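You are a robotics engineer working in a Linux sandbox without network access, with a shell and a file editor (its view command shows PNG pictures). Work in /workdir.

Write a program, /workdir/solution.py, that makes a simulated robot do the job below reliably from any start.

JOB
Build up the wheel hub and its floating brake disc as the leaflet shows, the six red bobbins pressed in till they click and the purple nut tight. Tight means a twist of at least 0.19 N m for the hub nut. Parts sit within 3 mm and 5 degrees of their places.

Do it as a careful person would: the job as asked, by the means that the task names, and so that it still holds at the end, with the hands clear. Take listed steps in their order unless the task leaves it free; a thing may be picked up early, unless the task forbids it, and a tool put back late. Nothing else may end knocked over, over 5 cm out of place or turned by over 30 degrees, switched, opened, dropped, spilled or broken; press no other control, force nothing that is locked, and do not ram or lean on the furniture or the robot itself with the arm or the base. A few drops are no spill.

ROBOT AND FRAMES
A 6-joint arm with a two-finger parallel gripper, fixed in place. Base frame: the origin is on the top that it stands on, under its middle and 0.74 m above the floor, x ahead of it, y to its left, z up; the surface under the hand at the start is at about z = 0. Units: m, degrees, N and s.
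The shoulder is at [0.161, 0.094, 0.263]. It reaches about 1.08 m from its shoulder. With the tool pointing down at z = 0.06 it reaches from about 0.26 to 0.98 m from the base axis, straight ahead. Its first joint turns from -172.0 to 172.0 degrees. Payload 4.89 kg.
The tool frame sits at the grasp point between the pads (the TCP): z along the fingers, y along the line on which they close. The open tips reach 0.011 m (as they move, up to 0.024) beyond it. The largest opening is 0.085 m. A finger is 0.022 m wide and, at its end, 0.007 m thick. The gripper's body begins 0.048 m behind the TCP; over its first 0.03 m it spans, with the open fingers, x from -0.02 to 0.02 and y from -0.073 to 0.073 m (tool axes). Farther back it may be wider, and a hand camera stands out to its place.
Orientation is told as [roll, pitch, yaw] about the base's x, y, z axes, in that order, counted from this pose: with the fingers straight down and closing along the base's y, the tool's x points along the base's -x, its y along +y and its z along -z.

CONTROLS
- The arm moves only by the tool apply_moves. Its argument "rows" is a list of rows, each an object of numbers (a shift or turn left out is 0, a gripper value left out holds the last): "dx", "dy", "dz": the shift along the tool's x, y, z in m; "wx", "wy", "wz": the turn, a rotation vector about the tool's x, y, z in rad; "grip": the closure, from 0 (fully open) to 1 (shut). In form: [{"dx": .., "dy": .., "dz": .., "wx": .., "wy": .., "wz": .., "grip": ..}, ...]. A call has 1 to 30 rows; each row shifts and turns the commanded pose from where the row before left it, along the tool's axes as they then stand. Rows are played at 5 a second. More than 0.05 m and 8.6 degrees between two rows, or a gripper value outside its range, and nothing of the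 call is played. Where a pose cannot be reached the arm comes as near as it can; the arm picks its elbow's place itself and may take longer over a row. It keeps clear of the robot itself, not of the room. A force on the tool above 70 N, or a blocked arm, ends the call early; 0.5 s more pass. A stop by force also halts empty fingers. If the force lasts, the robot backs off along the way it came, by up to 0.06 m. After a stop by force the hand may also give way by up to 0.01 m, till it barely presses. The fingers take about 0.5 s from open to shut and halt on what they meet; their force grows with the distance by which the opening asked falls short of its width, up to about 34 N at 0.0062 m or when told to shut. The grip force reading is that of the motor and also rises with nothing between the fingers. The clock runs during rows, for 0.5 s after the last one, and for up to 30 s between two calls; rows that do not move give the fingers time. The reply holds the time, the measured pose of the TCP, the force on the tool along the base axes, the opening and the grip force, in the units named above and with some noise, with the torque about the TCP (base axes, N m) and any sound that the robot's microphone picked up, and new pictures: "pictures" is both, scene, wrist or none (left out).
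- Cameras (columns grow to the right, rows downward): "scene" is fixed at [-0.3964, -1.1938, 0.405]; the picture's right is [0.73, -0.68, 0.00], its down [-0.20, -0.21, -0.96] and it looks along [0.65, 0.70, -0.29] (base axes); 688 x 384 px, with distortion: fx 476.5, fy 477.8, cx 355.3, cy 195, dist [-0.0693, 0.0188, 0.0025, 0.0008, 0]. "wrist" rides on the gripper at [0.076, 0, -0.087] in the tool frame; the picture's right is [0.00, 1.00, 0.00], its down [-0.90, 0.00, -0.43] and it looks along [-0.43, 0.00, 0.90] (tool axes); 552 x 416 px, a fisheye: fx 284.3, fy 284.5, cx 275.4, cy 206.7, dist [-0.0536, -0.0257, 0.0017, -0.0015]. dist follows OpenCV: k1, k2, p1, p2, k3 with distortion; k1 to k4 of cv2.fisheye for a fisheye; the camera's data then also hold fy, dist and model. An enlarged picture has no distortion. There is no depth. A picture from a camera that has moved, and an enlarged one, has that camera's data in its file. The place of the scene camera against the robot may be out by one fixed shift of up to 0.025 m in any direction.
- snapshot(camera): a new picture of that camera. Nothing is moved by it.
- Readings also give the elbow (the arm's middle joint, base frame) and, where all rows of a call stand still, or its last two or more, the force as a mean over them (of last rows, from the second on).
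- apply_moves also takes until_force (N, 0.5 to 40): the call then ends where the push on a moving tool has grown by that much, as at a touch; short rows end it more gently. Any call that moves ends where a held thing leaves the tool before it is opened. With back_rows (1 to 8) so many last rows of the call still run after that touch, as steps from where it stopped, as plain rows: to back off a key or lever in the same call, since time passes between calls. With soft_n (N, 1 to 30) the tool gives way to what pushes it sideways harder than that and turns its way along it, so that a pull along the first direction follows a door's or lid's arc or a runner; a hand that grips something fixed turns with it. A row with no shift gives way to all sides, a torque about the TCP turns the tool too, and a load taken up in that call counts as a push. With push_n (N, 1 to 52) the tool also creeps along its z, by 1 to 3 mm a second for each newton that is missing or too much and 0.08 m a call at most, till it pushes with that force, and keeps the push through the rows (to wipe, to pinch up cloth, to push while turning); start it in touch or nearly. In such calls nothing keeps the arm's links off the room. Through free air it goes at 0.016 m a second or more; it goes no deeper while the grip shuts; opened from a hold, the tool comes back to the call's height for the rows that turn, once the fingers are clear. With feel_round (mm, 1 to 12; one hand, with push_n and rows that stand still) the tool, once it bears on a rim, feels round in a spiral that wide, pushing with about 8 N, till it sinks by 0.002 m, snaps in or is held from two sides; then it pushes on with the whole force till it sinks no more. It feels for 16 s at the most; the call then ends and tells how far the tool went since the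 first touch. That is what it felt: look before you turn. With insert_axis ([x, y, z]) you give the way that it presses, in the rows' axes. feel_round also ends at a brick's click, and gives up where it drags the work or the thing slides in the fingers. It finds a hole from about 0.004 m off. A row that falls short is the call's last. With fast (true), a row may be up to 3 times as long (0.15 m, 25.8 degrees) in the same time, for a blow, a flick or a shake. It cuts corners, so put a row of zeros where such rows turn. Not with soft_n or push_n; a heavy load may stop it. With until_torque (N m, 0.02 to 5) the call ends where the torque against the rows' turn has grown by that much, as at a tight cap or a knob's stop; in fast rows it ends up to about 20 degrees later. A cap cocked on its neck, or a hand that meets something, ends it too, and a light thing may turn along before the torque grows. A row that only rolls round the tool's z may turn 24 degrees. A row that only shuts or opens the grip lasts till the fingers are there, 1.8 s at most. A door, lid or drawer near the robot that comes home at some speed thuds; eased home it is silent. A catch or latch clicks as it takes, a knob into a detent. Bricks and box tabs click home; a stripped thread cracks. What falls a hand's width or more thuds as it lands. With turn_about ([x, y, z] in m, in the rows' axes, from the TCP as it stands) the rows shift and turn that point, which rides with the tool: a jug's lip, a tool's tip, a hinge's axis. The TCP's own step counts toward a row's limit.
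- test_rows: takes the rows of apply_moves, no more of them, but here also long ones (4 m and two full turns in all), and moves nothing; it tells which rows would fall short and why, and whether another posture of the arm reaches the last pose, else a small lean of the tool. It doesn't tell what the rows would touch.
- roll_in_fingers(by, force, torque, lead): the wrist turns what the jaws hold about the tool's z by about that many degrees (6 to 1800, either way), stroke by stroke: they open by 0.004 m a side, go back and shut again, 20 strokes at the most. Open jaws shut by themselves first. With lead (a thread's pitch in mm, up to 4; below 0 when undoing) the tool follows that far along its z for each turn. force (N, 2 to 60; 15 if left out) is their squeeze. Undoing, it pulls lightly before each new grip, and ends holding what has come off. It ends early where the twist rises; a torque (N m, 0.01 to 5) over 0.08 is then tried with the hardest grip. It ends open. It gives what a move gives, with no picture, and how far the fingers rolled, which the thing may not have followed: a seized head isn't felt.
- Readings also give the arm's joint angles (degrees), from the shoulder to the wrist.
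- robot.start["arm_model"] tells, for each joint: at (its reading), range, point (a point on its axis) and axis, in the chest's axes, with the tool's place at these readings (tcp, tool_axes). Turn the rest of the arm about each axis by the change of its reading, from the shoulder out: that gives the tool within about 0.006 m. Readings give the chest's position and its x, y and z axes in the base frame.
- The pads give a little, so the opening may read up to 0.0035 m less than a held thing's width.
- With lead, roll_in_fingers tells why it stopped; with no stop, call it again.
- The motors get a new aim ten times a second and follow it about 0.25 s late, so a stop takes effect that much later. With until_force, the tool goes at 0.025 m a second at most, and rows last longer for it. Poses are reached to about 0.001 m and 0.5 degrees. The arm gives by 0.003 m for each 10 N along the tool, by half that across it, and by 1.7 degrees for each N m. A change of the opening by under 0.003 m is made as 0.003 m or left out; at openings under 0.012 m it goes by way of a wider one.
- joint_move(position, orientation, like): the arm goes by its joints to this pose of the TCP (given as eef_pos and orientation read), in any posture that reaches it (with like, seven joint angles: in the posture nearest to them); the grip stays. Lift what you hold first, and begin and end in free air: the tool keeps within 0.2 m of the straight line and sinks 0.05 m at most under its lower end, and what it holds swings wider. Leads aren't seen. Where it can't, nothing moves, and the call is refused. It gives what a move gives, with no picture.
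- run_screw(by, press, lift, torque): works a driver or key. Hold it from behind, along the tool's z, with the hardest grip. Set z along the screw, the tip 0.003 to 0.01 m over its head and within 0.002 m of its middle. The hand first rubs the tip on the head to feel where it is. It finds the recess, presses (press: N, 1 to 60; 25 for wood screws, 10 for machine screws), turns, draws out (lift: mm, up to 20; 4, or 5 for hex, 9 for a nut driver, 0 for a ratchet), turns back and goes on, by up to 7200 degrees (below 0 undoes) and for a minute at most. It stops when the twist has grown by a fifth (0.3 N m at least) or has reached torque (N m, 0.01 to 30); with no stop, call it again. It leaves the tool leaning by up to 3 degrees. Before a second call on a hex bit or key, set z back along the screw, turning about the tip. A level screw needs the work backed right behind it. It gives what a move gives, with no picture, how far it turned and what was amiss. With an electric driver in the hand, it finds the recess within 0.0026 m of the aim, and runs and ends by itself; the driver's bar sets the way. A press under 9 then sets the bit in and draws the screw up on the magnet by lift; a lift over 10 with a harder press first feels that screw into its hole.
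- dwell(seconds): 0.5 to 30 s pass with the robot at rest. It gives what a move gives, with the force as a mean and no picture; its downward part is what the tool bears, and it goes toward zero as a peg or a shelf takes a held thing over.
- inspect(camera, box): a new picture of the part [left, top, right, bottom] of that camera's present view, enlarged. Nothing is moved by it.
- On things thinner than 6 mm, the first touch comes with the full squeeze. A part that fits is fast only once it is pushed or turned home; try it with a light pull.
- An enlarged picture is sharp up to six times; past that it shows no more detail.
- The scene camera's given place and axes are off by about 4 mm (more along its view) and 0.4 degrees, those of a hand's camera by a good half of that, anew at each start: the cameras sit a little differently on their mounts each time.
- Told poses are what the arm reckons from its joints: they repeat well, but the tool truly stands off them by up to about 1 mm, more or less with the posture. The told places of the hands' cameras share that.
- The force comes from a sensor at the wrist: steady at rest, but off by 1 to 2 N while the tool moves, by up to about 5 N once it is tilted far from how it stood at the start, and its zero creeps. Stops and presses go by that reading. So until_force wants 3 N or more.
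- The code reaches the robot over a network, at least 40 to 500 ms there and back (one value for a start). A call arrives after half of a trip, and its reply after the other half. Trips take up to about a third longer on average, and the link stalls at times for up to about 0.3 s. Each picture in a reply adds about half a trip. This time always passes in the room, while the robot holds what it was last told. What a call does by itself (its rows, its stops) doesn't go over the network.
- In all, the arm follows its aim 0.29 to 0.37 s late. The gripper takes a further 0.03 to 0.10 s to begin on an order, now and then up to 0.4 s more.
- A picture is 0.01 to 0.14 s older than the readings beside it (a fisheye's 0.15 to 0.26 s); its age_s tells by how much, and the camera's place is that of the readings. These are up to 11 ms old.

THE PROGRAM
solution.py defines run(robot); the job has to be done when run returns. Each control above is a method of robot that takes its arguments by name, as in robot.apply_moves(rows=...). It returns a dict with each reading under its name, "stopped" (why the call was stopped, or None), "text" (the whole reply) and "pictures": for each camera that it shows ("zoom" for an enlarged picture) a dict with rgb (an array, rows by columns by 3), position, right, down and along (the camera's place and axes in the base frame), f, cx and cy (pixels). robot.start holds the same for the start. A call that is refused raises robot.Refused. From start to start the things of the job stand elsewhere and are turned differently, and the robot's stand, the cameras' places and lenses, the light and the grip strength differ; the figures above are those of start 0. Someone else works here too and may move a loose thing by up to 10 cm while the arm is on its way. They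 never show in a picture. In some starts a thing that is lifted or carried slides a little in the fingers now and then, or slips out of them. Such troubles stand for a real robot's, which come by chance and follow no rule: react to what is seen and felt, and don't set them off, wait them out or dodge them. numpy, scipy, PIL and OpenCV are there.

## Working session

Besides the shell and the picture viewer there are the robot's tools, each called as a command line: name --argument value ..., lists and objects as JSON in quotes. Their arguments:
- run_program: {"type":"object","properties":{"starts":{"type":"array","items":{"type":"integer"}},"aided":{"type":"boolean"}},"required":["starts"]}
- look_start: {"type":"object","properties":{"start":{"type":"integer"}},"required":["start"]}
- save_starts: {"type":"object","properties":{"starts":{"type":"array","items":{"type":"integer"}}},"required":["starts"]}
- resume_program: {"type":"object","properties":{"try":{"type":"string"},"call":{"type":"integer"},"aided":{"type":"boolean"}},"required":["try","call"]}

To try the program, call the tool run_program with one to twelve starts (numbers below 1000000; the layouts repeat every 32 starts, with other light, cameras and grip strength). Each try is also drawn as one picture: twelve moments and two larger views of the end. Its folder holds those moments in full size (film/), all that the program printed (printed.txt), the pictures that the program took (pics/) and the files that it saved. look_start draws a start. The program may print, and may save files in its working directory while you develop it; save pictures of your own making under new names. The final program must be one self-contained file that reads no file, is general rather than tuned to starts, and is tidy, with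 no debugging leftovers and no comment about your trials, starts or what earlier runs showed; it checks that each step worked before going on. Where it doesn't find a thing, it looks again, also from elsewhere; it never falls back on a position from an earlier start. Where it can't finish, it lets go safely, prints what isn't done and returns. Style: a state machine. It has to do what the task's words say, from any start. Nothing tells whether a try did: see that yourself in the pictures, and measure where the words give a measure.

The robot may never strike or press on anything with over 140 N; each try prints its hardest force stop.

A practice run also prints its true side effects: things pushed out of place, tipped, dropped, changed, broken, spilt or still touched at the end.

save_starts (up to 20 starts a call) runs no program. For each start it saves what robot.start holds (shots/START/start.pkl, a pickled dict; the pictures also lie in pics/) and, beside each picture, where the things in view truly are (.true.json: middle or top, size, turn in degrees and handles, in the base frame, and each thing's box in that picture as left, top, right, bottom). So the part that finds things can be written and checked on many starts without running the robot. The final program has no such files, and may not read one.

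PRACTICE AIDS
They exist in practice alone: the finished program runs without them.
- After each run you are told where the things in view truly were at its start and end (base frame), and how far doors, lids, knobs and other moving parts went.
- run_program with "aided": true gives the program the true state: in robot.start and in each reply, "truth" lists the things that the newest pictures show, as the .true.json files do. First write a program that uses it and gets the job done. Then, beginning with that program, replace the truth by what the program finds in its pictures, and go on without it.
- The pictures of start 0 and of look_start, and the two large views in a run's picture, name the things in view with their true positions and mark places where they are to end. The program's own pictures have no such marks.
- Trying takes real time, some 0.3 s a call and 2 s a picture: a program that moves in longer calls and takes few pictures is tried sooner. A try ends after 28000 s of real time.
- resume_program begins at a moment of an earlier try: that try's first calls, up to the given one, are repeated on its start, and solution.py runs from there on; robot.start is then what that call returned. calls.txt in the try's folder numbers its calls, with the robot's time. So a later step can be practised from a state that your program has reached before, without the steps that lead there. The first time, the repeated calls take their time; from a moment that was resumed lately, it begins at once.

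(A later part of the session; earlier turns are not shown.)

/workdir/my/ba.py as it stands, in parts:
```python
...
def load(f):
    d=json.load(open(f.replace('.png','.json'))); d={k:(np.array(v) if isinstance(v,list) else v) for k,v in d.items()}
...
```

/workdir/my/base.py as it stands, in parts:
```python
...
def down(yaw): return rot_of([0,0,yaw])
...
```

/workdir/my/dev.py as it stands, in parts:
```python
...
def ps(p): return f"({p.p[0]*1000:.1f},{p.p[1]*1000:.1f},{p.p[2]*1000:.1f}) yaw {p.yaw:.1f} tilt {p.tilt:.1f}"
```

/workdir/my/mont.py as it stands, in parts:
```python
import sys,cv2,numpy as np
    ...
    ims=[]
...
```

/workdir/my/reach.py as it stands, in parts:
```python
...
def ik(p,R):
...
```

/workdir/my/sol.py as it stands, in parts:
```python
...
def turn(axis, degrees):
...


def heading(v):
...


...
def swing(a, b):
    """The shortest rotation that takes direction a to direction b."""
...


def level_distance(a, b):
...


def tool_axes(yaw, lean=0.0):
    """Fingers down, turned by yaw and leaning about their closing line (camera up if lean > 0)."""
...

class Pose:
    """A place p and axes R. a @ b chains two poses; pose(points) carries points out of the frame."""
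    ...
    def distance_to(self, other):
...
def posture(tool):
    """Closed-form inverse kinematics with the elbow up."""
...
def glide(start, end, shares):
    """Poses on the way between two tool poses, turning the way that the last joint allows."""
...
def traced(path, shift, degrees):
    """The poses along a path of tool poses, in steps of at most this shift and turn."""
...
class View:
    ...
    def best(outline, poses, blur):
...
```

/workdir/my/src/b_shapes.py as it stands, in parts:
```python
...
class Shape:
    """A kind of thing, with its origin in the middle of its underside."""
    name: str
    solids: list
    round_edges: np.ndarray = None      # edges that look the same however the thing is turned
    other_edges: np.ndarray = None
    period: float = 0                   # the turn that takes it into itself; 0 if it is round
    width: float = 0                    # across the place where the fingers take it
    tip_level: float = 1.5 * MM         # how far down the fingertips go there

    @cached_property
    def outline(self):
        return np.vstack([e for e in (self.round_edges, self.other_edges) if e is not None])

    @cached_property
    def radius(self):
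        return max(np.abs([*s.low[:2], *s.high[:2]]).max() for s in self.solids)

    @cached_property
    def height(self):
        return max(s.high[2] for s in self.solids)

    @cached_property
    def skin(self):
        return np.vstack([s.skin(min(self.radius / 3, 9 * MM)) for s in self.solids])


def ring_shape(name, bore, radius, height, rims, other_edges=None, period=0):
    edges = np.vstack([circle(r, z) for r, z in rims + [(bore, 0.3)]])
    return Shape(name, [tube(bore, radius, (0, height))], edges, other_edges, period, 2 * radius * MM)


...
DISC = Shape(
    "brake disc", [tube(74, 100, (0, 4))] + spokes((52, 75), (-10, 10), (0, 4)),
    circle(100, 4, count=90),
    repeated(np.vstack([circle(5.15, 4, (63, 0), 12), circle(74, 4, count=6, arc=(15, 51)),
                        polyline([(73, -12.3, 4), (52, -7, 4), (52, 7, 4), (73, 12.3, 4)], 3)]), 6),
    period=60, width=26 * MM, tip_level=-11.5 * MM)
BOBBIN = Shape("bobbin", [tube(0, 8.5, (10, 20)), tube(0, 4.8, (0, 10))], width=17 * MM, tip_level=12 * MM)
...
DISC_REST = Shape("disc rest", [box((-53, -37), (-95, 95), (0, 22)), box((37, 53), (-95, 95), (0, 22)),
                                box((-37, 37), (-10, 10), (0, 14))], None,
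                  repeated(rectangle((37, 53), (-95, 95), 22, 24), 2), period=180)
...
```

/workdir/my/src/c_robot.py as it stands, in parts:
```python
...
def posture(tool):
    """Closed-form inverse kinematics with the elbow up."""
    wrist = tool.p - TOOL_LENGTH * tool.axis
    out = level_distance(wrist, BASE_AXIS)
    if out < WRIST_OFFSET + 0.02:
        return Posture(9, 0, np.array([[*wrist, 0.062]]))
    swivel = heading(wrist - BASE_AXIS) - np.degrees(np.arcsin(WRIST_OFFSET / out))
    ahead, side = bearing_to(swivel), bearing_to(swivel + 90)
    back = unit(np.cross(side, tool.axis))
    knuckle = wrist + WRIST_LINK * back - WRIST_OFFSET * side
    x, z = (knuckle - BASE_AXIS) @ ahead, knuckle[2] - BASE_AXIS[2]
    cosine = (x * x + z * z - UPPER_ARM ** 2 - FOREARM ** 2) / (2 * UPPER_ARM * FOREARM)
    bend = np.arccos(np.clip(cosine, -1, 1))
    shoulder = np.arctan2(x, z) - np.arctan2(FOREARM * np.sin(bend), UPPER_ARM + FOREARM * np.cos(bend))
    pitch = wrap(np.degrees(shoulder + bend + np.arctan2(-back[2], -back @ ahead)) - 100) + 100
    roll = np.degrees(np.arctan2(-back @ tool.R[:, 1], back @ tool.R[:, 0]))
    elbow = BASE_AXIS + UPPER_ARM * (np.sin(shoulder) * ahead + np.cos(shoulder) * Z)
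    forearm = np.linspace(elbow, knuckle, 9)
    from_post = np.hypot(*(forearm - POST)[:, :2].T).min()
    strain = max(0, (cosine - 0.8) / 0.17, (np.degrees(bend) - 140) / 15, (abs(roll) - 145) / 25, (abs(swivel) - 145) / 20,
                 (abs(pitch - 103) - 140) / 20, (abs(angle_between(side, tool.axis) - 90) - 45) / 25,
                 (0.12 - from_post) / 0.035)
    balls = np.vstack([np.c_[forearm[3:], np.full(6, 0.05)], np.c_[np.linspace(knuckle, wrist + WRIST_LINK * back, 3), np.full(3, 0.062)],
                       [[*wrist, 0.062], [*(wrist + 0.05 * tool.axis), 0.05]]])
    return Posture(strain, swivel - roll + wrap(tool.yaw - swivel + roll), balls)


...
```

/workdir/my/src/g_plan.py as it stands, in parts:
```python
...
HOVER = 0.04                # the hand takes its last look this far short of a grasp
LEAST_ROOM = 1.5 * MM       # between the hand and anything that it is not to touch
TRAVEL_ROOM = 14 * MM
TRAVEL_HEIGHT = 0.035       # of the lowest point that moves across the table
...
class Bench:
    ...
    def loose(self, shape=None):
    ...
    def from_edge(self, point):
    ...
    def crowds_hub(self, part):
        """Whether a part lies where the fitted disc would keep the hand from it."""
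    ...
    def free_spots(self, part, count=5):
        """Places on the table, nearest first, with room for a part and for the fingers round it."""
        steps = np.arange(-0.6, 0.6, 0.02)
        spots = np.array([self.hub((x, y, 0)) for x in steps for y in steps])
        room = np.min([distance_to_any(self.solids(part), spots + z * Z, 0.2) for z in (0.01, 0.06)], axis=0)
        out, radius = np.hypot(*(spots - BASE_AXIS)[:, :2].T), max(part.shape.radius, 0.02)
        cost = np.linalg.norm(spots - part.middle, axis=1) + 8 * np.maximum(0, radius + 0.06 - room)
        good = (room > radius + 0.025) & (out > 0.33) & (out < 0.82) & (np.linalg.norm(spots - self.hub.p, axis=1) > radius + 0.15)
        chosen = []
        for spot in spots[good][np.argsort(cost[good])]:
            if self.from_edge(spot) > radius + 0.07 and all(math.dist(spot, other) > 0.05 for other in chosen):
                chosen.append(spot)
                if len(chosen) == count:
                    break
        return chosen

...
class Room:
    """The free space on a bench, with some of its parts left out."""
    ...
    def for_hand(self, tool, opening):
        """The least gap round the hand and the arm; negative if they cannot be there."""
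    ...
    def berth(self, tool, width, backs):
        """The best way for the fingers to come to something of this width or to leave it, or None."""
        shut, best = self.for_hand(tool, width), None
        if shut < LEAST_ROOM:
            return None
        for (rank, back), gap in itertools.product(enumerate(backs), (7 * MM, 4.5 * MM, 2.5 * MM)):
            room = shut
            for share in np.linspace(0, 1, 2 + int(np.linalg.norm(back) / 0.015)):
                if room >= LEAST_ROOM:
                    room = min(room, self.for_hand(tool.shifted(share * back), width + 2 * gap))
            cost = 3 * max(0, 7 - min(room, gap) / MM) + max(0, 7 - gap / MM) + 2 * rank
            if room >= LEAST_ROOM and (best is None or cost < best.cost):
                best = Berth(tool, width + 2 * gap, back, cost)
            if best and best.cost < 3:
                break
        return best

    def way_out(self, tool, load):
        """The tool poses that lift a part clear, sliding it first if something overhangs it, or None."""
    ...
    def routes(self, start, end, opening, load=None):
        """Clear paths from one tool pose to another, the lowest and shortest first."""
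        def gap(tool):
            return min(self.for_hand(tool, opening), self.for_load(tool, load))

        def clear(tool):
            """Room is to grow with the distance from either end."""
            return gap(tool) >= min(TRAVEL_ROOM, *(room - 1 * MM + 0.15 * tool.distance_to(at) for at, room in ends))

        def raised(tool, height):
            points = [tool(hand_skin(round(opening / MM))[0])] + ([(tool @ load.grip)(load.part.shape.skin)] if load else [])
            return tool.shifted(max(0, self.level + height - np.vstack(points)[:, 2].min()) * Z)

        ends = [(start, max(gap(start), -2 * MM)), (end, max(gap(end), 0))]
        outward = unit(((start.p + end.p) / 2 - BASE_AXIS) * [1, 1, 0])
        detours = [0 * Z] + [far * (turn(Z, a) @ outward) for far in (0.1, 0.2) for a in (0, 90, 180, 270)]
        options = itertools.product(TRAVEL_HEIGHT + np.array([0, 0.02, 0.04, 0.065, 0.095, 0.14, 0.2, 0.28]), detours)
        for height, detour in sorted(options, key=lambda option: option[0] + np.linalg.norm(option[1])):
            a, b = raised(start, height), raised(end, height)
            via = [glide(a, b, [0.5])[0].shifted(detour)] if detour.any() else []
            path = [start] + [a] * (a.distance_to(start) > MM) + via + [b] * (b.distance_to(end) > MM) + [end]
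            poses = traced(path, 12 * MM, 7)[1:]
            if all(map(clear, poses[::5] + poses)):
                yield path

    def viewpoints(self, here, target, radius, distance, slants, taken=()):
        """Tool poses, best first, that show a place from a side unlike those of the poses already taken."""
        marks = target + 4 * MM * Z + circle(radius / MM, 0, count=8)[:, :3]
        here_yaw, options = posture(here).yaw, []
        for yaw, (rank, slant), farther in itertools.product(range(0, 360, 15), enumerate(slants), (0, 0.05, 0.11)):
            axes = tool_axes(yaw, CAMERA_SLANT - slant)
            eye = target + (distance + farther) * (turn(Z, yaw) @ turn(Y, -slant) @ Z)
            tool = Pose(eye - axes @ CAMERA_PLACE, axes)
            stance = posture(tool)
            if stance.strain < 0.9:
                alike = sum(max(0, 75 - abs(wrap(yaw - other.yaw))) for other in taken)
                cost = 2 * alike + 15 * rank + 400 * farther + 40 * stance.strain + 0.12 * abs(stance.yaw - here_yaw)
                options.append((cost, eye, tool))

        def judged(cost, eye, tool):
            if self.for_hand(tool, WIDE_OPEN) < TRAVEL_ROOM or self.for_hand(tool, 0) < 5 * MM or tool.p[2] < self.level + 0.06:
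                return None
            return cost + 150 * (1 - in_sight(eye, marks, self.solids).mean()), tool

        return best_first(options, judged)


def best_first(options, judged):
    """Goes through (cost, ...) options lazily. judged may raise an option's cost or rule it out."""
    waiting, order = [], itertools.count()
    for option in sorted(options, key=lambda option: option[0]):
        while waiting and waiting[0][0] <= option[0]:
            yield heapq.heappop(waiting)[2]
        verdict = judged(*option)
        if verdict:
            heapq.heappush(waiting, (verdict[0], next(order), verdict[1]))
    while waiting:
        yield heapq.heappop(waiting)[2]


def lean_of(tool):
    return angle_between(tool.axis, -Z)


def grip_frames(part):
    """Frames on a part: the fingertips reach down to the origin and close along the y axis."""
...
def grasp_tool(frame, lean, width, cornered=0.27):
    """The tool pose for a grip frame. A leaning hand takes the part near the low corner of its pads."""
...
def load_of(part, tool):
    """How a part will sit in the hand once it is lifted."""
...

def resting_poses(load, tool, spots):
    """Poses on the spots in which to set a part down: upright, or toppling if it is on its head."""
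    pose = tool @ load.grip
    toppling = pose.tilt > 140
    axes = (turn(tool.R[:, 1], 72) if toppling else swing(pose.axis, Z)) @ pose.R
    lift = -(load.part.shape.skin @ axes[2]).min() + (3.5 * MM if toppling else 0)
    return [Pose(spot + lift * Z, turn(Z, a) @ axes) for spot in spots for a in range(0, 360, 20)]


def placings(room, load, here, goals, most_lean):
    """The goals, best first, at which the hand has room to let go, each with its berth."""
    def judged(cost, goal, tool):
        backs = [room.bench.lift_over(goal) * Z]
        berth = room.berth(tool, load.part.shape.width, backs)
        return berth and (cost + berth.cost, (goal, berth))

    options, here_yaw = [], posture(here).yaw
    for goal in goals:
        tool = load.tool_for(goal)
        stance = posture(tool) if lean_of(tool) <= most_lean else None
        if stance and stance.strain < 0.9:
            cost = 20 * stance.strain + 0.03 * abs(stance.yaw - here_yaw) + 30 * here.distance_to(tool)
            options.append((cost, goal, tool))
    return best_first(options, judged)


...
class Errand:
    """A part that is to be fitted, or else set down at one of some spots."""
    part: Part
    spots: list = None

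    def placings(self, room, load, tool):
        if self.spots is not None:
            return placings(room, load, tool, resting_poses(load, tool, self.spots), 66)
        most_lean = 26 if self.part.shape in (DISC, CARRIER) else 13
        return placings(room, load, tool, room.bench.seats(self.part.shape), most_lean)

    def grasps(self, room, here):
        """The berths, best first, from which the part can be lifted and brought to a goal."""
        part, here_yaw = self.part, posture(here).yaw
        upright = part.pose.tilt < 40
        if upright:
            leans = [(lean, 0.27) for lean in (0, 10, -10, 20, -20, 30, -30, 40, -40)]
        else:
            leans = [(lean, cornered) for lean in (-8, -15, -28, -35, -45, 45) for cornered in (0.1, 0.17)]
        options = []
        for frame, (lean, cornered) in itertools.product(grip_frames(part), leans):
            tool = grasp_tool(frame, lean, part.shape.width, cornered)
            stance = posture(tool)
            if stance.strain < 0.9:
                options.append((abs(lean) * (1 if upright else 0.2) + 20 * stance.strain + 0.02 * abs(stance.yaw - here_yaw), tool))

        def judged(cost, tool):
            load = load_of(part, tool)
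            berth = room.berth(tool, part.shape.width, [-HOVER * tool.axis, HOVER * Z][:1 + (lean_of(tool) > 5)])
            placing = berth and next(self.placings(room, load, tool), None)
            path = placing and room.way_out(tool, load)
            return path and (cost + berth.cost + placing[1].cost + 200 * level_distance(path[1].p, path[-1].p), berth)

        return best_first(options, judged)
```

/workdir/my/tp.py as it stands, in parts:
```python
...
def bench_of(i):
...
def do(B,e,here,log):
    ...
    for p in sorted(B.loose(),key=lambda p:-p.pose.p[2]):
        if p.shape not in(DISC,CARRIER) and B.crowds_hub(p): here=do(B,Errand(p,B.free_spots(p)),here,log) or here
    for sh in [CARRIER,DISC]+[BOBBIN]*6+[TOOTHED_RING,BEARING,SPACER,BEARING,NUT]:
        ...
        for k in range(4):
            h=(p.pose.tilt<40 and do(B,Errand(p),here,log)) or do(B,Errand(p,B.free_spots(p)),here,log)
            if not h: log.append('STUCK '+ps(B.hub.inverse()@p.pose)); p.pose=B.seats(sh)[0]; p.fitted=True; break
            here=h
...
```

```bash
cd /workdir; python3 - <<'E'
p='my/src/g_plan.py'; s=open(p).read()
s=s.replace('''        out, radius = np.hypot(*(spots - BASE_AXIS)[:, :2].T), max(part.shape.radius, 0.02)
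''','''        radius = max(part.shape.radius, 0.02)
''')
s=s.replace('''        good = (room > radius + 0.025) & (out > 0.33) & (out < 0.82) & (np.linalg.norm(spots - self.hub.p, axis=1) > radius + 0.15)
''','''        good = (room > radius + 0.025) & (np.linalg.norm(spots - self.hub.p, axis=1) > radius + 0.15)
''')
s=s.replace('''            if self.from_edge(spot) > radius + 0.07 and all(math.dist(spot, other) > 0.05 for other in chosen):
''','''            above = [Pose(spot + z * Z, tool_axes(heading(spot))) for z in (0.03, 0.15)]
            if (self.from_edge(spot) > radius + 0.07 and all(math.dist(spot, other) > 0.05 for other in chosen)
                    and all(posture(tool).strain < 0.25 and whole.for_hand(tool, WIDE_OPEN) > 0.01 for tool in above[::-1])):
''')
s=s.replace('''        chosen = []
        for spot''','''        chosen, whole = [], Room(self, part)
        for spot''')
a=s.index("        options = itertools.product(TRAVEL_HEIGHT"); b=s.index("    def viewpoints")
s=s[:a]+'''        # An option has a height, a detour and a manner: both ends rise to the height, or only the far or the near one.
        options = itertools.product([0, 0.02, 0.04, 0.065, 0.095, 0.14, 0.2, 0.28], detours, (0.5, 0, 1))
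        for rise, detour, manner in sorted(options, key=lambda o: o[0] + np.linalg.norm(o[1]) + 0.06 * (o[2] != 0.5)):
            a, b = raised(start, TRAVEL_HEIGHT + rise * (manner > 0)), raised(end, TRAVEL_HEIGHT + rise * (manner < 1))
            via = raised(Pose((a.p + b.p) / 2 + detour, glide(a, b, [manner])[0].R), TRAVEL_HEIGHT + rise)
            path = ([start] + [a] * (a.distance_to(start) > MM) + [via] * bool(detour.any() or manner != 0.5)
                    + [b] * (b.distance_to(end) > MM) + [end])
            if all(posture(tool).strain < 1 for tool in path[1:]):
                if all(map(clear, traced(path, 0.06, 35)[1:])) and all(map(clear, traced(path, 12 * MM, 7)[1:])):
                    yield path

'''+s[b:]
a=s.index("def best_first"); b=s.index("def lean_of")
s=s[:a]+'''def best_first(options, judged, patience):
    """Goes through (cost, ...) options lazily, weighing a few at a time.

    judged gives an option's full cost and what to yield for it, or nothing to rule it out.
    """
    waiting, order = [], itertools.count()
    for option in sorted(options, key=lambda option: option[0]):
        while waiting and (waiting[0][0] <= option[0] or len(waiting) >= patience):
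            yield heapq.heappop(waiting)[2]
        verdict = judged(*option)
        if verdict:
            heapq.heappush(waiting, (verdict[0], next(order), verdict[1]))
    while waiting:
        yield heapq.heappop(waiting)[2]


'''+s[b:]
s=s.replace('''.mean()), tool

        return best_first(options, judged)''','''.mean()), tool

        return best_first(options, judged, 60)''')
s=s.replace("def placings(room, load, here, goals, most_lean):","def placings(room, load, here, goals, most_lean, patience):")
s=s.replace('''            options.append((cost, goal, tool))
    return best_first(options, judged)''','''            options.append((cost, goal, tool))
    return best_first(options, judged, patience)''')
s=s.replace("def placings(self, room, load, tool):","def placings(self, room, load, tool, patience=30):")
s=s.replace("self.spots), 66)","self.spots), 66, patience)").replace("self.part.shape), most_lean)","self.part.shape), most_lean, patience)")
s=s.replace("next(self.placings(room, load, tool), None)","next(self.placings(room, load, tool, 1), None)")
s=s.replace('''(cost + berth.cost + placing[1].cost + 200 * level_distance(path[1].p, path[-1].p), berth)

        return best_first(options, judged)''','''(cost + berth.cost + 200 * level_distance(path[1].p, path[-1].p), berth)

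        return best_first(options, judged, 12)''')
s=s.replace('''            if best and best.cost < 3:
                break''','''            if best and best.opening > width + 2 * min(gap, room) - MM:
                break''')
open(p,'w').write(s)
E
(timeout 550 python3 my/tp.py 0 3 4 6 7 8 > /tmp/a.txt & timeout 550 python3 my/tp.py 9 22 24 26 27 28 31 > /tmp/b.txt; wait); cat /tmp/a.txt /tmp/b.txt
```

```text
0 P:bobb | P:bobb | carr c0>10 | brak c0>16 | bobb c0>15 | bobb c0>15 | bobb c0>15 | bobb c0>15 | [no fit bobbin 0s] | [no park bobbin 0s] | STUCK (-199.0,230.0,0.0) yaw -100.0 tilt 0.0 | [no fit bobbin 0s] | P:bobb l20>20 | bobb c0>15 | toot l10>10 c0>11 | bear l10>10 c0>16 | spac l10>10 c0>16 | bear | nut c0>16 9s
3 P:bobb l15>57 | P:bobb c9>0 | carr c0>10 | brak c0>16 | bobb l10>10 c0>15 | P:bobb l28>62 | bobb c0>15 | bobb c0>15 | bobb c0>15 | bobb c0>15 | bobb c0>15 | toot c0>14 | bear l10>10 c0>16 | spac c0>16 | bear | nut l10>10 c0>16 10s
4 P:bobb | P:bobb | carr c0>10 | brak c0>16 | bobb c0>15 | bobb c0>15 | bobb l10>10 c0>15 | P:bobb l28>62 | bobb c0>15 | bobb c0>15 | [no fit bobbin 0s] | P:bobb l20>20 | bobb c0>15 | toot l10>10 c0>11 | bear l10>10 c0>16 | spac c0>16 | bear l10>10 | nut l10>10 c0>16 10s
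6 [no park bobbin 0s] | P:bobb | P:bobb c11>0 | carr c0>10 | brak c0>16 | [no park bobbin 0s] | STUCK (14.1,115.9,8.5) yaw -204.0 tilt 90.0 | bobb c0>15 | bobb c0>15 | bobb c0>15 | bobb c0>15 | bobb c0>15 | toot l10>10 c0>11 | bear l10>10 c0>16 | spac c0>16 | bear | nut c0>16 9s
7 P:bear | P:bobb | carr c0>10 | brak c0>16 | bobb c0>15 | bobb c0>15 | bobb c0>15 | bobb c0>15 | bobb c0>15 | bobb l10>10 c0>15 | toot l10>10 c0>11 | bear l10>10 c0>16 | spac c0>16 | bear | nut c0>16 9s
8 P:bobb l8>64 | P:bobb | P:bear | carr c0>10 | [no fit brake disc 0s] | [no park brake disc 0s] | STUCK (-95.0,273.0,22.0) yaw -91.0 tilt 0.0 | bobb c0>15 | [no fit bobbin 0s] | P:bobb l40>40 c13>0 slide15 | bobb c0>15 | bobb l10>10 c0>15 | P:bobb l28>62 | bobb c0>15 | bobb c0>15 | bobb c0>15 | toot c0>14 | bear l10>10 c0>16 | spac c0>16 | bear | nut c0>16 11s
9 P:bobb | P:toot | P:bobb | carr c0>10 | brak c0>16 | bobb c0>15 | [no park bobbin 0s] | STUCK (-269.8,-148.2,8.5) yaw -72.0 tilt 90.0 | bobb c0>15 | bobb c0>15 | bobb c0>15 | bobb c0>15 | toot c0>14 | bear l10>10 c0>16 | [no fit spacer 4s] | P:spac | [no fit spacer 4s] | P:spac | [no fit spacer 4s] | P:spac | [no fit spacer 4s] | P:spac | bear c0>16 | [no fit nut 0s] | P:nut l20>20 v45 | [no fit nut 3s] | P:nut | [no fit nut 3s] | P:nut | [no fit nut 3s] | P:nut 35s
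22 P:bobb | P:bobb | P:bobb | carr c0>10 | brak c0>16 | bobb c0>15 | bobb l10>10 c9>15 | bobb c0>15 | bobb c0>15 | bobb l10>10 c0>15 | bobb l10>10 c0>15 | toot c0>14 | bear l10>10 c0>16 | [no fit spacer 0s] | P:spac l20>20 | [no fit spacer 4s] | P:spac | [no fit spacer 4s] | P:spac | [no fit spacer 4s] | P:spac | bear c0>16 | [no fit nut 0s] | P:nut l40>40 v45 | nut l10>10 c0>16 23s
24 P:bobb | carr c0>10 | brak c0>16 | bobb c0>15 | bobb c0>15 | bobb c0>15 | bobb c0>15 | [no fit bobbin 0s] | P:bobb l20>20 | bobb c0>15 | bobb c0>15 | toot c0>14 | [no fit bearing 2s] | P:bear l10>10 | [no fit bearing 6s] | P:bear | [no fit bearing 6s] | P:bear | [no fit bearing 6s] | P:bear | spac l10>10 c0>16 | bear | nut l10>10 c0>16 31s
26 [no park bobbin 0s] | P:bobb c11>0 | P:bobb | P:bobb | carr c0>10 | brak c0>16 | [no park bobbin 0s] | STUCK (-80.8,92.4,8.5) yaw -3.0 tilt 90.0 | bobb c0>15 | bobb c0>15 | bobb c0>15 | bobb c0>15 | bobb c0>15 | toot c0>14 | bear l10>10 c0>16 | spac c7>16 | bear | nut l10>10 c0>16 9s
27 [no park bobbin 0s] | P:bobb | P:toot | carr c0>10 | brak l20>20 c0>16 slide15 | bobb c0>15 | bobb c0>15 | bobb c0>15 | bobb c0>15 | [no park bobbin 0s] | STUCK (63.3,118.5,8.5) yaw -109.0 tilt 90.0 | bobb c0>15 | toot c0>13 | [no fit bearing 6s] | P:bear | [no fit bearing 6s] | P:bear | [no fit bearing 6s] | P:bear | [no fit bearing 6s] | P:bear | spac l10>10 c0>16 | bear | nut l10>10 c0>16 34s
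28 P:bobb | P:bobb | P:bobb | carr c0>10 | brak c0>16 | bobb c0>15 | bobb c0>15 | bobb c0>15 | bobb c0>15 | bobb c0>15 | bobb c0>15 | toot c0>13 | [no fit bearing 0s] | P:bear l30>30 | [no fit bearing 6s] | P:bear | [no fit bearing 6s] | P:bear | [no fit bearing 6s] | P:bear | [no fit spacer 6s] | P:spac | [no fit spacer 6s] | P:spac | [no fit spacer 6s] | P:spac | [no fit spacer 6s] | P:spac | [no fit bearing 6s] | P:bear | [no fit bearing 6s] | P:bear | [no fit bearing 6s] | P:bear | [no fit bearing 6s] | P:bear | [no fit nut 1s] | P:nut | nut l10>10 c0>16 76s
31 P:bobb l45>22 c19>0 | P:bobb | P:bobb | carr c0>10 | brak c0>16 | bobb c0>15 | bobb c0>15 | bobb c0>15 | bobb c0>15 | [no fit bobbin 0s] | P:bobb l30>30 | bobb c0>15 | bobb c0>15 | toot c0>13 | bear l10>10 c0>16 | spac l10>10 c0>16 | bear l10>10 | [no fit nut 0s] | P:nut l30>30 | nut c0>16 11s
```

```bash
cd /workdir; python3 - <<'E'
p='my/src/g_plan.py'; s=open(p).read()
s=s.replace("LEAST_ROOM = 1.5 * MM ","LEAST_ROOM = 1.2 * MM ")
s=s.replace('''def resting_poses(load, tool, spots):
    """Poses on the spots in which to set a part down: upright, or toppling if it is on its head."""
    pose = tool @ load.grip
    toppling = pose.tilt > 140
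    axes = (turn(tool.R[:, 1], 72) if toppling else swing(pose.axis, Z)) @ pose.R
''','''def resting_poses(load, tool, spots, righting):
    """Poses in which to set a part down. To right a bobbin that is on its head, it is toppled first."""
    pose = tool @ load.grip
    toppling = righting and pose.tilt > 140
    axes = (turn(tool.R[:, 1], 72) if toppling else swing(pose.axis, Z) if righting else np.eye(3)) @ pose.R
''')
s=s.replace('''    spots: list = None
''','''    spots: list = None
    righting: bool = True
''')
s=s.replace("resting_poses(load, tool, self.spots), 66","resting_poses(load, tool, self.spots, self.righting), 66")
s=s.replace('''        upright = part.pose.tilt < 40
        if upright:
            leans = [(lean, 0.27) for lean in (0, 10, -10, 20, -20, 30, -30, 40, -40)]
        else:
            leans = [(lean, cornered) for lean in (-8, -15, -28, -35, -45, 45) for cornered in (0.1, 0.17)]
''','''        turning = self.righting and part.pose.tilt > 40
        if turning:
            leans = [(lean, cornered) for lean in (-8, -15, -28, -35, -45, 45) for cornered in (0.1, 0.17)]
        else:
            leans = [(lean, 0.27) for lean in range(-40, 61, 10)]
''')
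s=s.replace("(1 if upright else 0.2)","(0.2 if turning else 1)")
s=s.replace("chosen, whole = [], Room(self, part)","chosen, whole = [part.middle], Room(self, part)").replace('''                if len(chosen) == count:
                    break
        return chosen''','''                if len(chosen) > count:
                    break
        return chosen[1:]''')
open(p,'w').write(s)
p='my/src/b_shapes.py'; s=open(p).read()
s=s.replace("    tip_level: float = 1.5 * MM         #","    tip_level: float = 0                #")
s=s.replace("period, 2 * radius * MM)","period, 2 * radius * MM, height / 4 * MM)")
open(p,'w').write(s)
p='my/tp.py'; s=open(p).read()
s=s.replace("B.crowds_hub(p): here=do(B,Errand(p,B.free_spots(p)),here,log) or here","B.crowds_hub(p): here=do(B,Errand(p,B.free_spots(p)),here,log) or do(B,Errand(p,B.free_spots(p),False),here,log) or here")
s=s.replace("or do(B,Errand(p,B.free_spots(p)),here,log)\n","or do(B,Errand(p,B.free_spots(p)),here,log) or (p.pose.tilt>40 and do(B,Errand(p,B.free_spots(p),False),here,log))\n")
open(p,'w').write(s)
E
cat > my/t2.py <<'E'
from tp import *
B=bench_of(8); p=B.loose(DISC)[0]; room=Room(B,p); print(ps(p.pose),ps(B.furniture[DISC_REST]))
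for f in grip_frames(p):
    o=[]
    for lean in (0,20,-20):
        t=grasp_tool(f,lean,DISC.width); b=room.berth(t,DISC.width,[-HOVER*t.axis]); 
        o.append(f"s{posture(t).strain:.1f} r{room.for_hand(t,.026)*1000:.1f} b{b is not None} w{b is not None and room.way_out(t,load_of(p,t)) is not None}")
    print(f.p.round(3),round(f.yaw),o)
B=bench_of(0); p=min(B.loose(BOBBIN),key=lambda p:np.linalg.norm(p.pose.p)); room=Room(B,p); print(ps(p.pose))
for f in grip_frames(p):
    print(round(f.yaw),' '.join(f"{min(posture(t).strain,9):.1f}/{room.for_hand(t,.017)*1000:5.0f}" if posture(t).strain<1 else '    -    ' for t in [grasp_tool(f,lean,.017) for lean in range(-40,71,10)]))
E
python3 my/t2.py
```

```text
Traceback (most recent call last):
  File "/workdir/my/t2.py", line 2, in <module>
    B=bench_of(8); p=B.loose(DISC)[0]; room=Room(B,p); print(ps(p.pose),ps(B.furniture[DISC_REST]))
                                                                           ~~~~~~~~~~~^^^^^^^^^^^
KeyError: Shape(name='disc rest', solids=[<sol.Solid object at 0x7f448558ce60>, <sol.Solid object at 0x7f448558cef0>, <sol.Solid object at 0x7f448558cf80>], round_edges=None, other_edges=array([[ 0.0376, -0.095 ,  0.022 ,  1.    ,  0.    ,  0.    ],
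       [ 0.0383, -0.095 ,  0.022 ,  1.    ,  0.    ,  0.    ],
       [ 0.0389, -0.095 ,  0.022 ,  1.    ,  0.    ,  0.    ],
       ...,
       [-0.037 ,  0.0722,  0.022 ,  0.    ,  1.    ,  0.    ],
       [-0.037 ,  0.0798,  0.022 ,  0.    ,  1.    ,  0.    ],
       [-0.037 ,  0.0874,  0.022 ,  0.    ,  1.    ,  0.    ]], shape=(192, 6)), period=180, width=0, tip_level=0)
```

```bash
cd /workdir; sed -i 's/,ps(B.furniture\[DISC_REST\]))/)/' my/t2.py; python3 my/t2.py; python3 -c "
import json,glob
for i in (8,0):
  for f in glob.glob(f'shots/{i}/pics/*.true.json'): print([(x['name'],x['centre'],x['yaw']) for x in json.load(open(f))['things'] if 'disc' in x['name'] and 'bobb' not in x['name']])"; python3 my/mont.py my/a.png 2 800 runs/014_start8/pics/*wrist.png shots/8/pics/000_scene.png; ls runs/014_start8/pics
```

```text
(235.0,-37.0,22.0) yaw -91.0 tilt 0.0
[ 0.322 -0.039  0.01 ] -91 ['s1.5 r-1000.0 bFalse wFalse', 's1.2 r-1000.0 bFalse wFalse', 's1.5 r-1000.0 bFalse wFalse']
[ 0.322 -0.039  0.01 ] 89 ['s1.5 r-1000.0 bFalse wFalse', 's1.5 r-1000.0 bFalse wFalse', 's1.2 r-1000.0 bFalse wFalse']
[0.28  0.038 0.01 ] -31 ['s2.0 r-1000.0 bFalse wFalse', 's1.1 r-1000.0 bFalse wFalse', 's2.6 r-1000.0 bFalse wFalse']
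[0.28  0.038 0.01 ] -211 ['s2.0 r-1000.0 bFalse wFalse', 's2.6 r-1000.0 bFalse wFalse', 's1.3 r-1000.0 bFalse wFalse']
[0.193 0.039 0.01 ] 29 ['s9.0 r-1000.0 bFalse wFalse', 's1.9 r-1000.0 bFalse wFalse', 's9.0 r-1000.0 bFalse wFalse']
[0.193 0.039 0.01 ] -151 ['s9.0 r-1000.0 bFalse wFalse', 's9.0 r-1000.0 bFalse wFalse', 's1.9 r-1000.0 bFalse wFalse']
[ 0.148 -0.035  0.01 ] 89 ['s9.0 r-1000.0 bFalse wFalse', 's9.0 r-1000.0 bFalse wFalse', 's9.0 r-1000.0 bFalse wFalse']
[ 0.148 -0.035  0.01 ] -91 ['s9.0 r-1000.0 bFalse wFalse', 's9.0 r-1000.0 bFalse wFalse', 's9.0 r-1000.0 bFalse wFalse']
[ 0.19  -0.112  0.01 ] -211 ['s2.7 r-1000.0 bFalse wFalse', 's9.0 r-1000.0 bFalse wFalse', 's1.5 r-1000.0 bFalse wFalse']
[ 0.19  -0.112  0.01 ] -31 ['s2.7 r-1000.0 bFalse wFalse', 's1.5 r-1000.0 bFalse wFalse', 's9.0 r-1000.0 bFalse wFalse']
[ 0.277 -0.113  0.01 ] -151 ['s1.7 r-1000.0 bFalse wFalse', 's2.1 r-1000.0 bFalse wFalse', 's1.1 r-1000.0 bFalse wFalse']
[ 0.277 -0.113  0.01 ] 29 ['s1.7 r-1000.0 bFalse wFalse', 's1.1 r-1000.0 bFalse wFalse', 's2.1 r-1000.0 bFalse wFalse']
(31.0,-230.0,0.0) yaw -100.0 tilt 0.0
-100     -         -         -         -         -         -         -         -         -         -         -     0.8/    4
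-85     -         -         -         -         -         -         -         -         -         -     0.9/    6 0.1/   -5
-70     -         -         -         -         -         -         -         -     0.9/   -4 0.6/   12 0.1/    6 0.0/  -14
-55     -         -         -         -         -         -         -     0.9/  -15 0.4/   -6 0.0/    1 0.0/    6 0.0/  -16
-40     -         -         -         -         -         -         -     0.9/  -22 0.5/  -18 0.1/  -12 0.0/   -6 0.0/   -8
-25     -         -         -         -         -         -         -         -     0.8/  -21 0.5/  -21 0.1/  -19 0.2/  -16
-10     -         -         -         -         -         -         -         -         -     0.9/  -26 0.5/  -23 0.5/  -21
5 0.8/  -78     -         -         -         -         -         -         -         -         -         -     0.8/  -25
20     -         -         -         -         -         -         -         -         -         -         -         -    
35     -         -         -         -         -         -         -         -         -         -         -         -    
50     -         -         -         -         -         -         -         -         -         -         -         -    
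65     -         -         -         -         -         -         -         -         -         -         -         -    
80     -         -         -         -         -         -         -         -         -         -         -         -    
-265     -         -         -         -         -         -         -         -         -         -         -         -    
-250 0.9/   -4     -         -         -         -         -         -         -         -         -         -         -    
-235 0.4/   -6 0.9/  -15     -         -         -         -         -         -         -         -         -         -    
-220 0.5/  -18 0.9/  -22     -         -         -         -         -         -         -         -         -         -    
-205 0.8/  -21     -         -         -         -         -         -         -         -         -         -         -    
-190     -         -         -         -         -         -         -         -         -         -         -         -    
-175     -         -         -         -         -         -         -         -     0.8/  -78 0.6/  -51 0.6/  -23 0.7/  -25
-160     -         -         -         -         -         -         -         -         -         -         -     0.7/  -23
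-145     -         -         -         -         -         -         -         -         -         -         -         -    
-130     -         -         -         -         -         -         -         -         -         -         -         -    
-115     -         -         -         -         -         -         -         -         -         -         -         -    
[('disc carrier', [0.401, -0.596, 0.01], 80.0), ('floating brake disc', [0.235, -0.037, 0.024], -91.0)]
[('disc carrier', [0.401, -0.596, 0.01], 80.0), ('floating brake disc', [0.235, -0.037, 0.024], -91.0)]
[('disc carrier', [0.257, -0.612, 0.01], -72.0), ('floating brake disc', [0.248, -0.293, 0.024], -73.0), ('disc rest', [0.248, -0.293, 0.011], -81.0)]
[('disc carrier', [0.257, -0.612, 0.01], -72.0), ('floating brake disc', [0.248, -0.293, 0.024], -73.0), ('disc rest', [0.248, -0.293, 0.011], -81.0)]
000_scene.json
000_scene.png
000_wrist.json
000_wrist.png
001_wrist.json
001_wrist.png
002_wrist.json
002_wrist.png
004_wrist.json
004_wrist.png
```

View /workdir/shots/8/pics/000_scene.png

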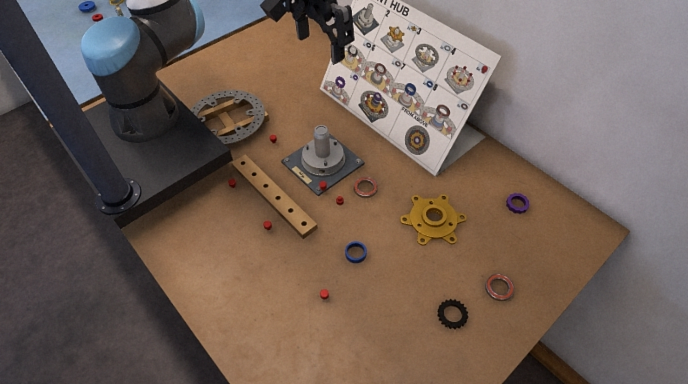

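```bash
cd /workdir; cat > my/t2.py <<'E'
from dev import *
from reach import ik
d=pickle.load(open('my/reach_pts.pkl','rb'))
L=[]
for why,p,R in d:
    q,g=ik(p,R); s=posture(Pose(p,R))
    if q[2]>143: L.append((round(q[2]),why[:2],round(s.strain,2),q.round(0),p.round(2)))
for l in sorted(L,key=lambda l:l[0])[::2]: print(*l)
E
python3 my/t2.py | tail -42
```

```text
155 ok 0.97 [-95.  20. 155. 175.  90.  31.] [ 0.17 -0.29  0.03]
155 th 1.01 [-97.  19. 155. 174.  90.  85.] [ 0.16 -0.29  0.03]
155 th 1.0 [-99.  10. 155. 165.  90. -93.] [ 0.15 -0.29  0.06]
156 ok 1.04 [ -54.  -12.  156.  144.   90. -105.] [ 0.31 -0.12  0.12]
156 th 1.09 [-106.   10.  156.  166.   90.  100.] [ 0.12 -0.29  0.06]
156 ok 1.03 [ -69.    8.  156.  153.  106. -113.] [ 0.21 -0.18  0.06]
157 ok 1.14 [-81.  16. 157. 166.  95. -50.] [ 0.21 -0.21  0.03]
157 ok 1.13 [-85.  20. 157. 176.  90.  -4.] [ 0.22 -0.25  0.03]
157 th 1.11 [-79.  30. 157. 186. 131. 156.] [ 0.09 -0.27  0.06]
157 ok 1.15 [ -79.  -14.  157.  143.   90. -133.] [ 0.24 -0.2   0.12]
158 ok 1.22 [-63. -17. 158. 138. 103.  21.] [ 0.22 -0.15  0.12]
158 ok 1.2 [-37. -15. 158. 169. 109. -60.] [ 0.35 -0.15  0.2 ]
158 th 1.22 [ -74.  -16.  158.  142.   90. -164.] [ 0.25 -0.18  0.12]
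159 th 1.27 [-74.  17. 159. 176.  90. 133.] [ 0.26 -0.2   0.04]
159 th 1.29 [-104.    0.  159.  200.   90.   -1.] [ 0.1  -0.39  0.2 ]
159 ok 1.26 [-54.   8. 159. 167.  90.  83.] [ 0.31 -0.12  0.06]
159 th 1.3 [-107.   17.  159.  177.   90.   20.] [ 0.12 -0.28  0.04]
159 th 1.26 [-69. -18. 159. 141.  90. -83.] [ 0.26 -0.15  0.12]
159 th 1.24 [ -70.  -17.  159.  142.   90. -165.] [ 0.26 -0.16  0.12]
159 th 1.28 [-108.    8.  159.  167.   90.  -67.] [ 0.11 -0.27  0.06]
159 th 1.25 [-90.  17. 159. 176.  90.   5.] [ 0.19 -0.25  0.04]
159 th 1.3 [-49.  17. 159. 176.  90.  -6.] [ 0.32 -0.1   0.04]
159 th 1.27 [-55. -18. 159. 141.  90. -31.] [ 0.29 -0.1   0.12]
159 th 1.26 [-99. -18. 159. 141.  90.  -2.] [ 0.16 -0.23  0.12]
159 th 1.29 [-69. -12. 159. 147. 110.  41.] [ 0.19 -0.19  0.12]
159 th 1.26 [-112.   18.  159.  145.   65.  -35.] [ 0.23 -0.2   0.04]
159 th 1.26 [-78. -18. 159. 141.  90.  90.] [ 0.24 -0.18  0.12]
160 th 1.33 [-109.   17.  160.  177.   90.  -68.] [ 0.11 -0.28  0.04]
160 th 1.33 [-73.   7. 160. 167.  90. -91.] [ 0.26 -0.19  0.06]
160 th 1.36 [-94.  -9. 160. 173.  51.  70.] [ 0.32 -0.3   0.2 ]
160 th 1.32 [-74.  20. 160. 185.  86.   3.] [ 0.28 -0.21  0.04]
160 th 1.34 [-85.  -9. 160. 175.  55.   9.] [ 0.36 -0.27  0.2 ]
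160 th 1.31 [-104.    7.  160.  167.   90.  -19.] [ 0.13 -0.27  0.06]
160 th 1.35 [-81.   7. 160. 167.  90. -60.] [ 0.23 -0.22  0.06]
160 th 1.33 [-48.  21. 160. 185.  97. -61.] [ 0.31 -0.12  0.03]
160 th 1.37 [-61.  18. 160. 179.  90.  40.] [ 0.3  -0.14  0.03]
160 th 1.32 [-66.  17. 160. 176.  90. -53.] [ 0.28 -0.17  0.04]
161 th 1.38 [-62.  18. 161. 179.  90. -14.] [ 0.29 -0.15  0.03]
161 th 1.38 [-77.  27. 161. 225.  93.   1.] [ 0.26 -0.33  0.12]
161 th 1.37 [-58.   7. 161. 167.  90. 126.] [ 0.3  -0.13  0.06]
161 th 1.4 [-95.   7. 161. 168.  90. -69.] [ 0.17 -0.24  0.06]
161 th 1.39 [ -76.   18.  161.  179.   90. -104.] [ 0.25 -0.2   0.03]
```

```bash
cd /workdir; sed -i 's/(np.degrees(bend) - 140) \/ 15/(np.degrees(bend) - 142) \/ 15.5/' my/src/c_robot.py; sed -i 's/most_lean = 26 if self.part.shape in (DISC, CARRIER) else 13/most_lean = 42 if self.part.shape is DISC else 13/' my/src/g_plan.py
(timeout 550 python3 my/tp.py 0 1 2 3 4 5 6 7 8 10 11 12 > /tmp/a.txt & timeout 550 python3 my/tp.py 9 13 14 18 19 20 22 24 25 26 27 28 31 > /tmp/b.txt; wait); cat /tmp/a.txt /tmp/b.txt | sed 's/ | bobb c0>15//g; s/ c0>1[0-9]//g'
```

```text
0 P:bobb | P:bobb | carr | brak | [no fit bobbin 0s] | P:bobb l50>50 slide15 v45 | [no fit bobbin 1s] | P:bobb l20>20 | toot l10>10 c0>9 | bear | spac l10>10 | bear | nut 10s
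1 P:bobb | P:bobb | carr | brak | toot | bear | spac | bear | nut 7s
2 P:toot | P:bobb | P:bobb | carr | brak | bobb l10>10 | toot | bear | [no fit spacer 0s] | P:spac l20>20 | spac | bear | nut 8s
3 P:bobb l15>57 | P:bobb c9>0 | carr | brak | bobb l10>10 | P:bobb l28>62 | toot | bear | spac | bear | nut l10>10 8s
4 P:bobb | P:bobb | carr | brak | bobb l10>10 | P:bobb l28>62 | [no fit bobbin 1s] | P:bobb l20>20 | toot l10>10 c0>9 | bear | spac | bear l10>10 | nut l10>10 8s
5 P:bobb c13>0 | P:bobb | P:bobb | carr | brak | toot | bear | spac | bear | nut 7s
6 [no park bobbin 0s] | P:bobb | P:bobb | P:bobb c11>0 | carr | brak | [no park bobbin 0s] | P:bobb | P:bobb l28>62 | toot l10>10 c0>9 | bear | spac | bear | nut 9s
7 P:bear | P:bobb | carr | brak | bobb l10>10 | toot l10>10 c0>9 | bear | spac | bear | nut 7s
8 P:bobb l8>64 | P:bobb | P:bear | carr | brak l30>30 slide30 | [no fit bobbin 0s] | P:bobb l40>40 c13>0 slide15 NOROUTE1 | bobb l10>10 | P:bobb l28>62 | toot | bear | spac | bear | nut 12s
10 carr | brak | toot | bear | spac | bear | [no fit nut 0s] | P:nut l20>20 | nut 7s
11 P:bobb c9>0 | P:bobb | carr | brak l10>11 | toot | bear | spac | bear | nut 7s
12 P:bobb c10>0 | P:bobb | P:bobb | carr | brak slide30 | toot l10>10 c0>9 | [no fit bearing 0s] | P:bear l30>30 | bear | spac | bear | nut 9s
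9 P:bobb | P:toot | P:bobb | carr | brak | [no park bobbin 0s] | [no park bobbin 0s] | STUCK (-269.8,-148.2,8.5) yaw -72.0 tilt 90.0 | toot | bear | spac | bear | [no fit nut 0s] | P:nut l20>20 v45 | nut 7s
13 P:bobb | P:bobb | carr | brak | bobb l10>10 | toot | bear | spac l10>10 | bear l10>10 | [no fit nut 0s] | P:nut l30>30 | nut 8s
14 P:bobb | P:bobb | carr | brak slide15 | toot | bear | spac | bear | nut l10>10 7s
18 P:bobb c9>0 | P:bobb | P:bobb | carr | brak | [no fit bobbin 0s] | P:bobb l30>30 | [no fit toothed ring 0s] | P:toot l30>30 | toot | bear | spac l10>10 | bear | nut 9s
19 P:bobb | carr | brak | [no fit toothed ring 0s] | [no park toothed ring 0s] | STUCK (261.5,-186.7,0.0) yaw -167.0 tilt 0.0 | bear | spac | bear | nut 6s
20 P:bobb | P:bobb | P:bobb | carr | brak | bobb l10>10 | toot l10>10 c0>9 | bear | spac | bear | nut 8s
22 P:bobb | P:bobb | P:bobb | carr | brak | bobb l10>10 | bobb l10>10 | bobb l10>10 | toot | bear | [no fit spacer 0s] | P:spac l20>20 | spac | bear | [no fit nut 0s] | P:nut l40>40 v45 | nut 9s
24 P:bobb | carr | brak | [no fit bobbin 0s] | P:bobb l20>20 | toot | bear l10>10 | spac | bear | nut 7s
25 P:bobb l60>60 c12>0 | P:bobb l60>60 c16>0 | P:bobb | carr | brak | [no fit bobbin 0s] | P:bobb l30>30 | [no fit toothed ring 0s] | P:toot l20>20 | toot | bear | spac | bear | nut 10s
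26 [no park bobbin 0s] | P:bobb c19>0 | P:bobb c11>0 | P:bobb | P:bobb | carr | brak | [no park bobbin 0s] | P:bobb | [no park bobbin 0s] | P:bobb | P:bobb l28>62 | toot | bear | spac c7>10 | bear | nut l10>10 10s
27 [no park bobbin 0s] | P:bobb | P:bobb | P:toot | carr | brak l10>11 slide15 | P:bobb l28>62 c9>0 | toot | bear | spac | bear | nut 9s
28 P:bobb | P:bobb | P:bobb | carr | brak | toot | [no fit bearing 0s] | P:bear l30>30 | bear | spac | bear | nut 8s
31 P:bobb l45>22 c19>0 | P:bobb | P:bobb | carr | brak | [no fit bobbin 0s] | P:bobb l30>30 | toot | bear | spac l10>10 | bear l10>10 | [no fit nut 0s] | P:nut l30>30 | nut 10s
```

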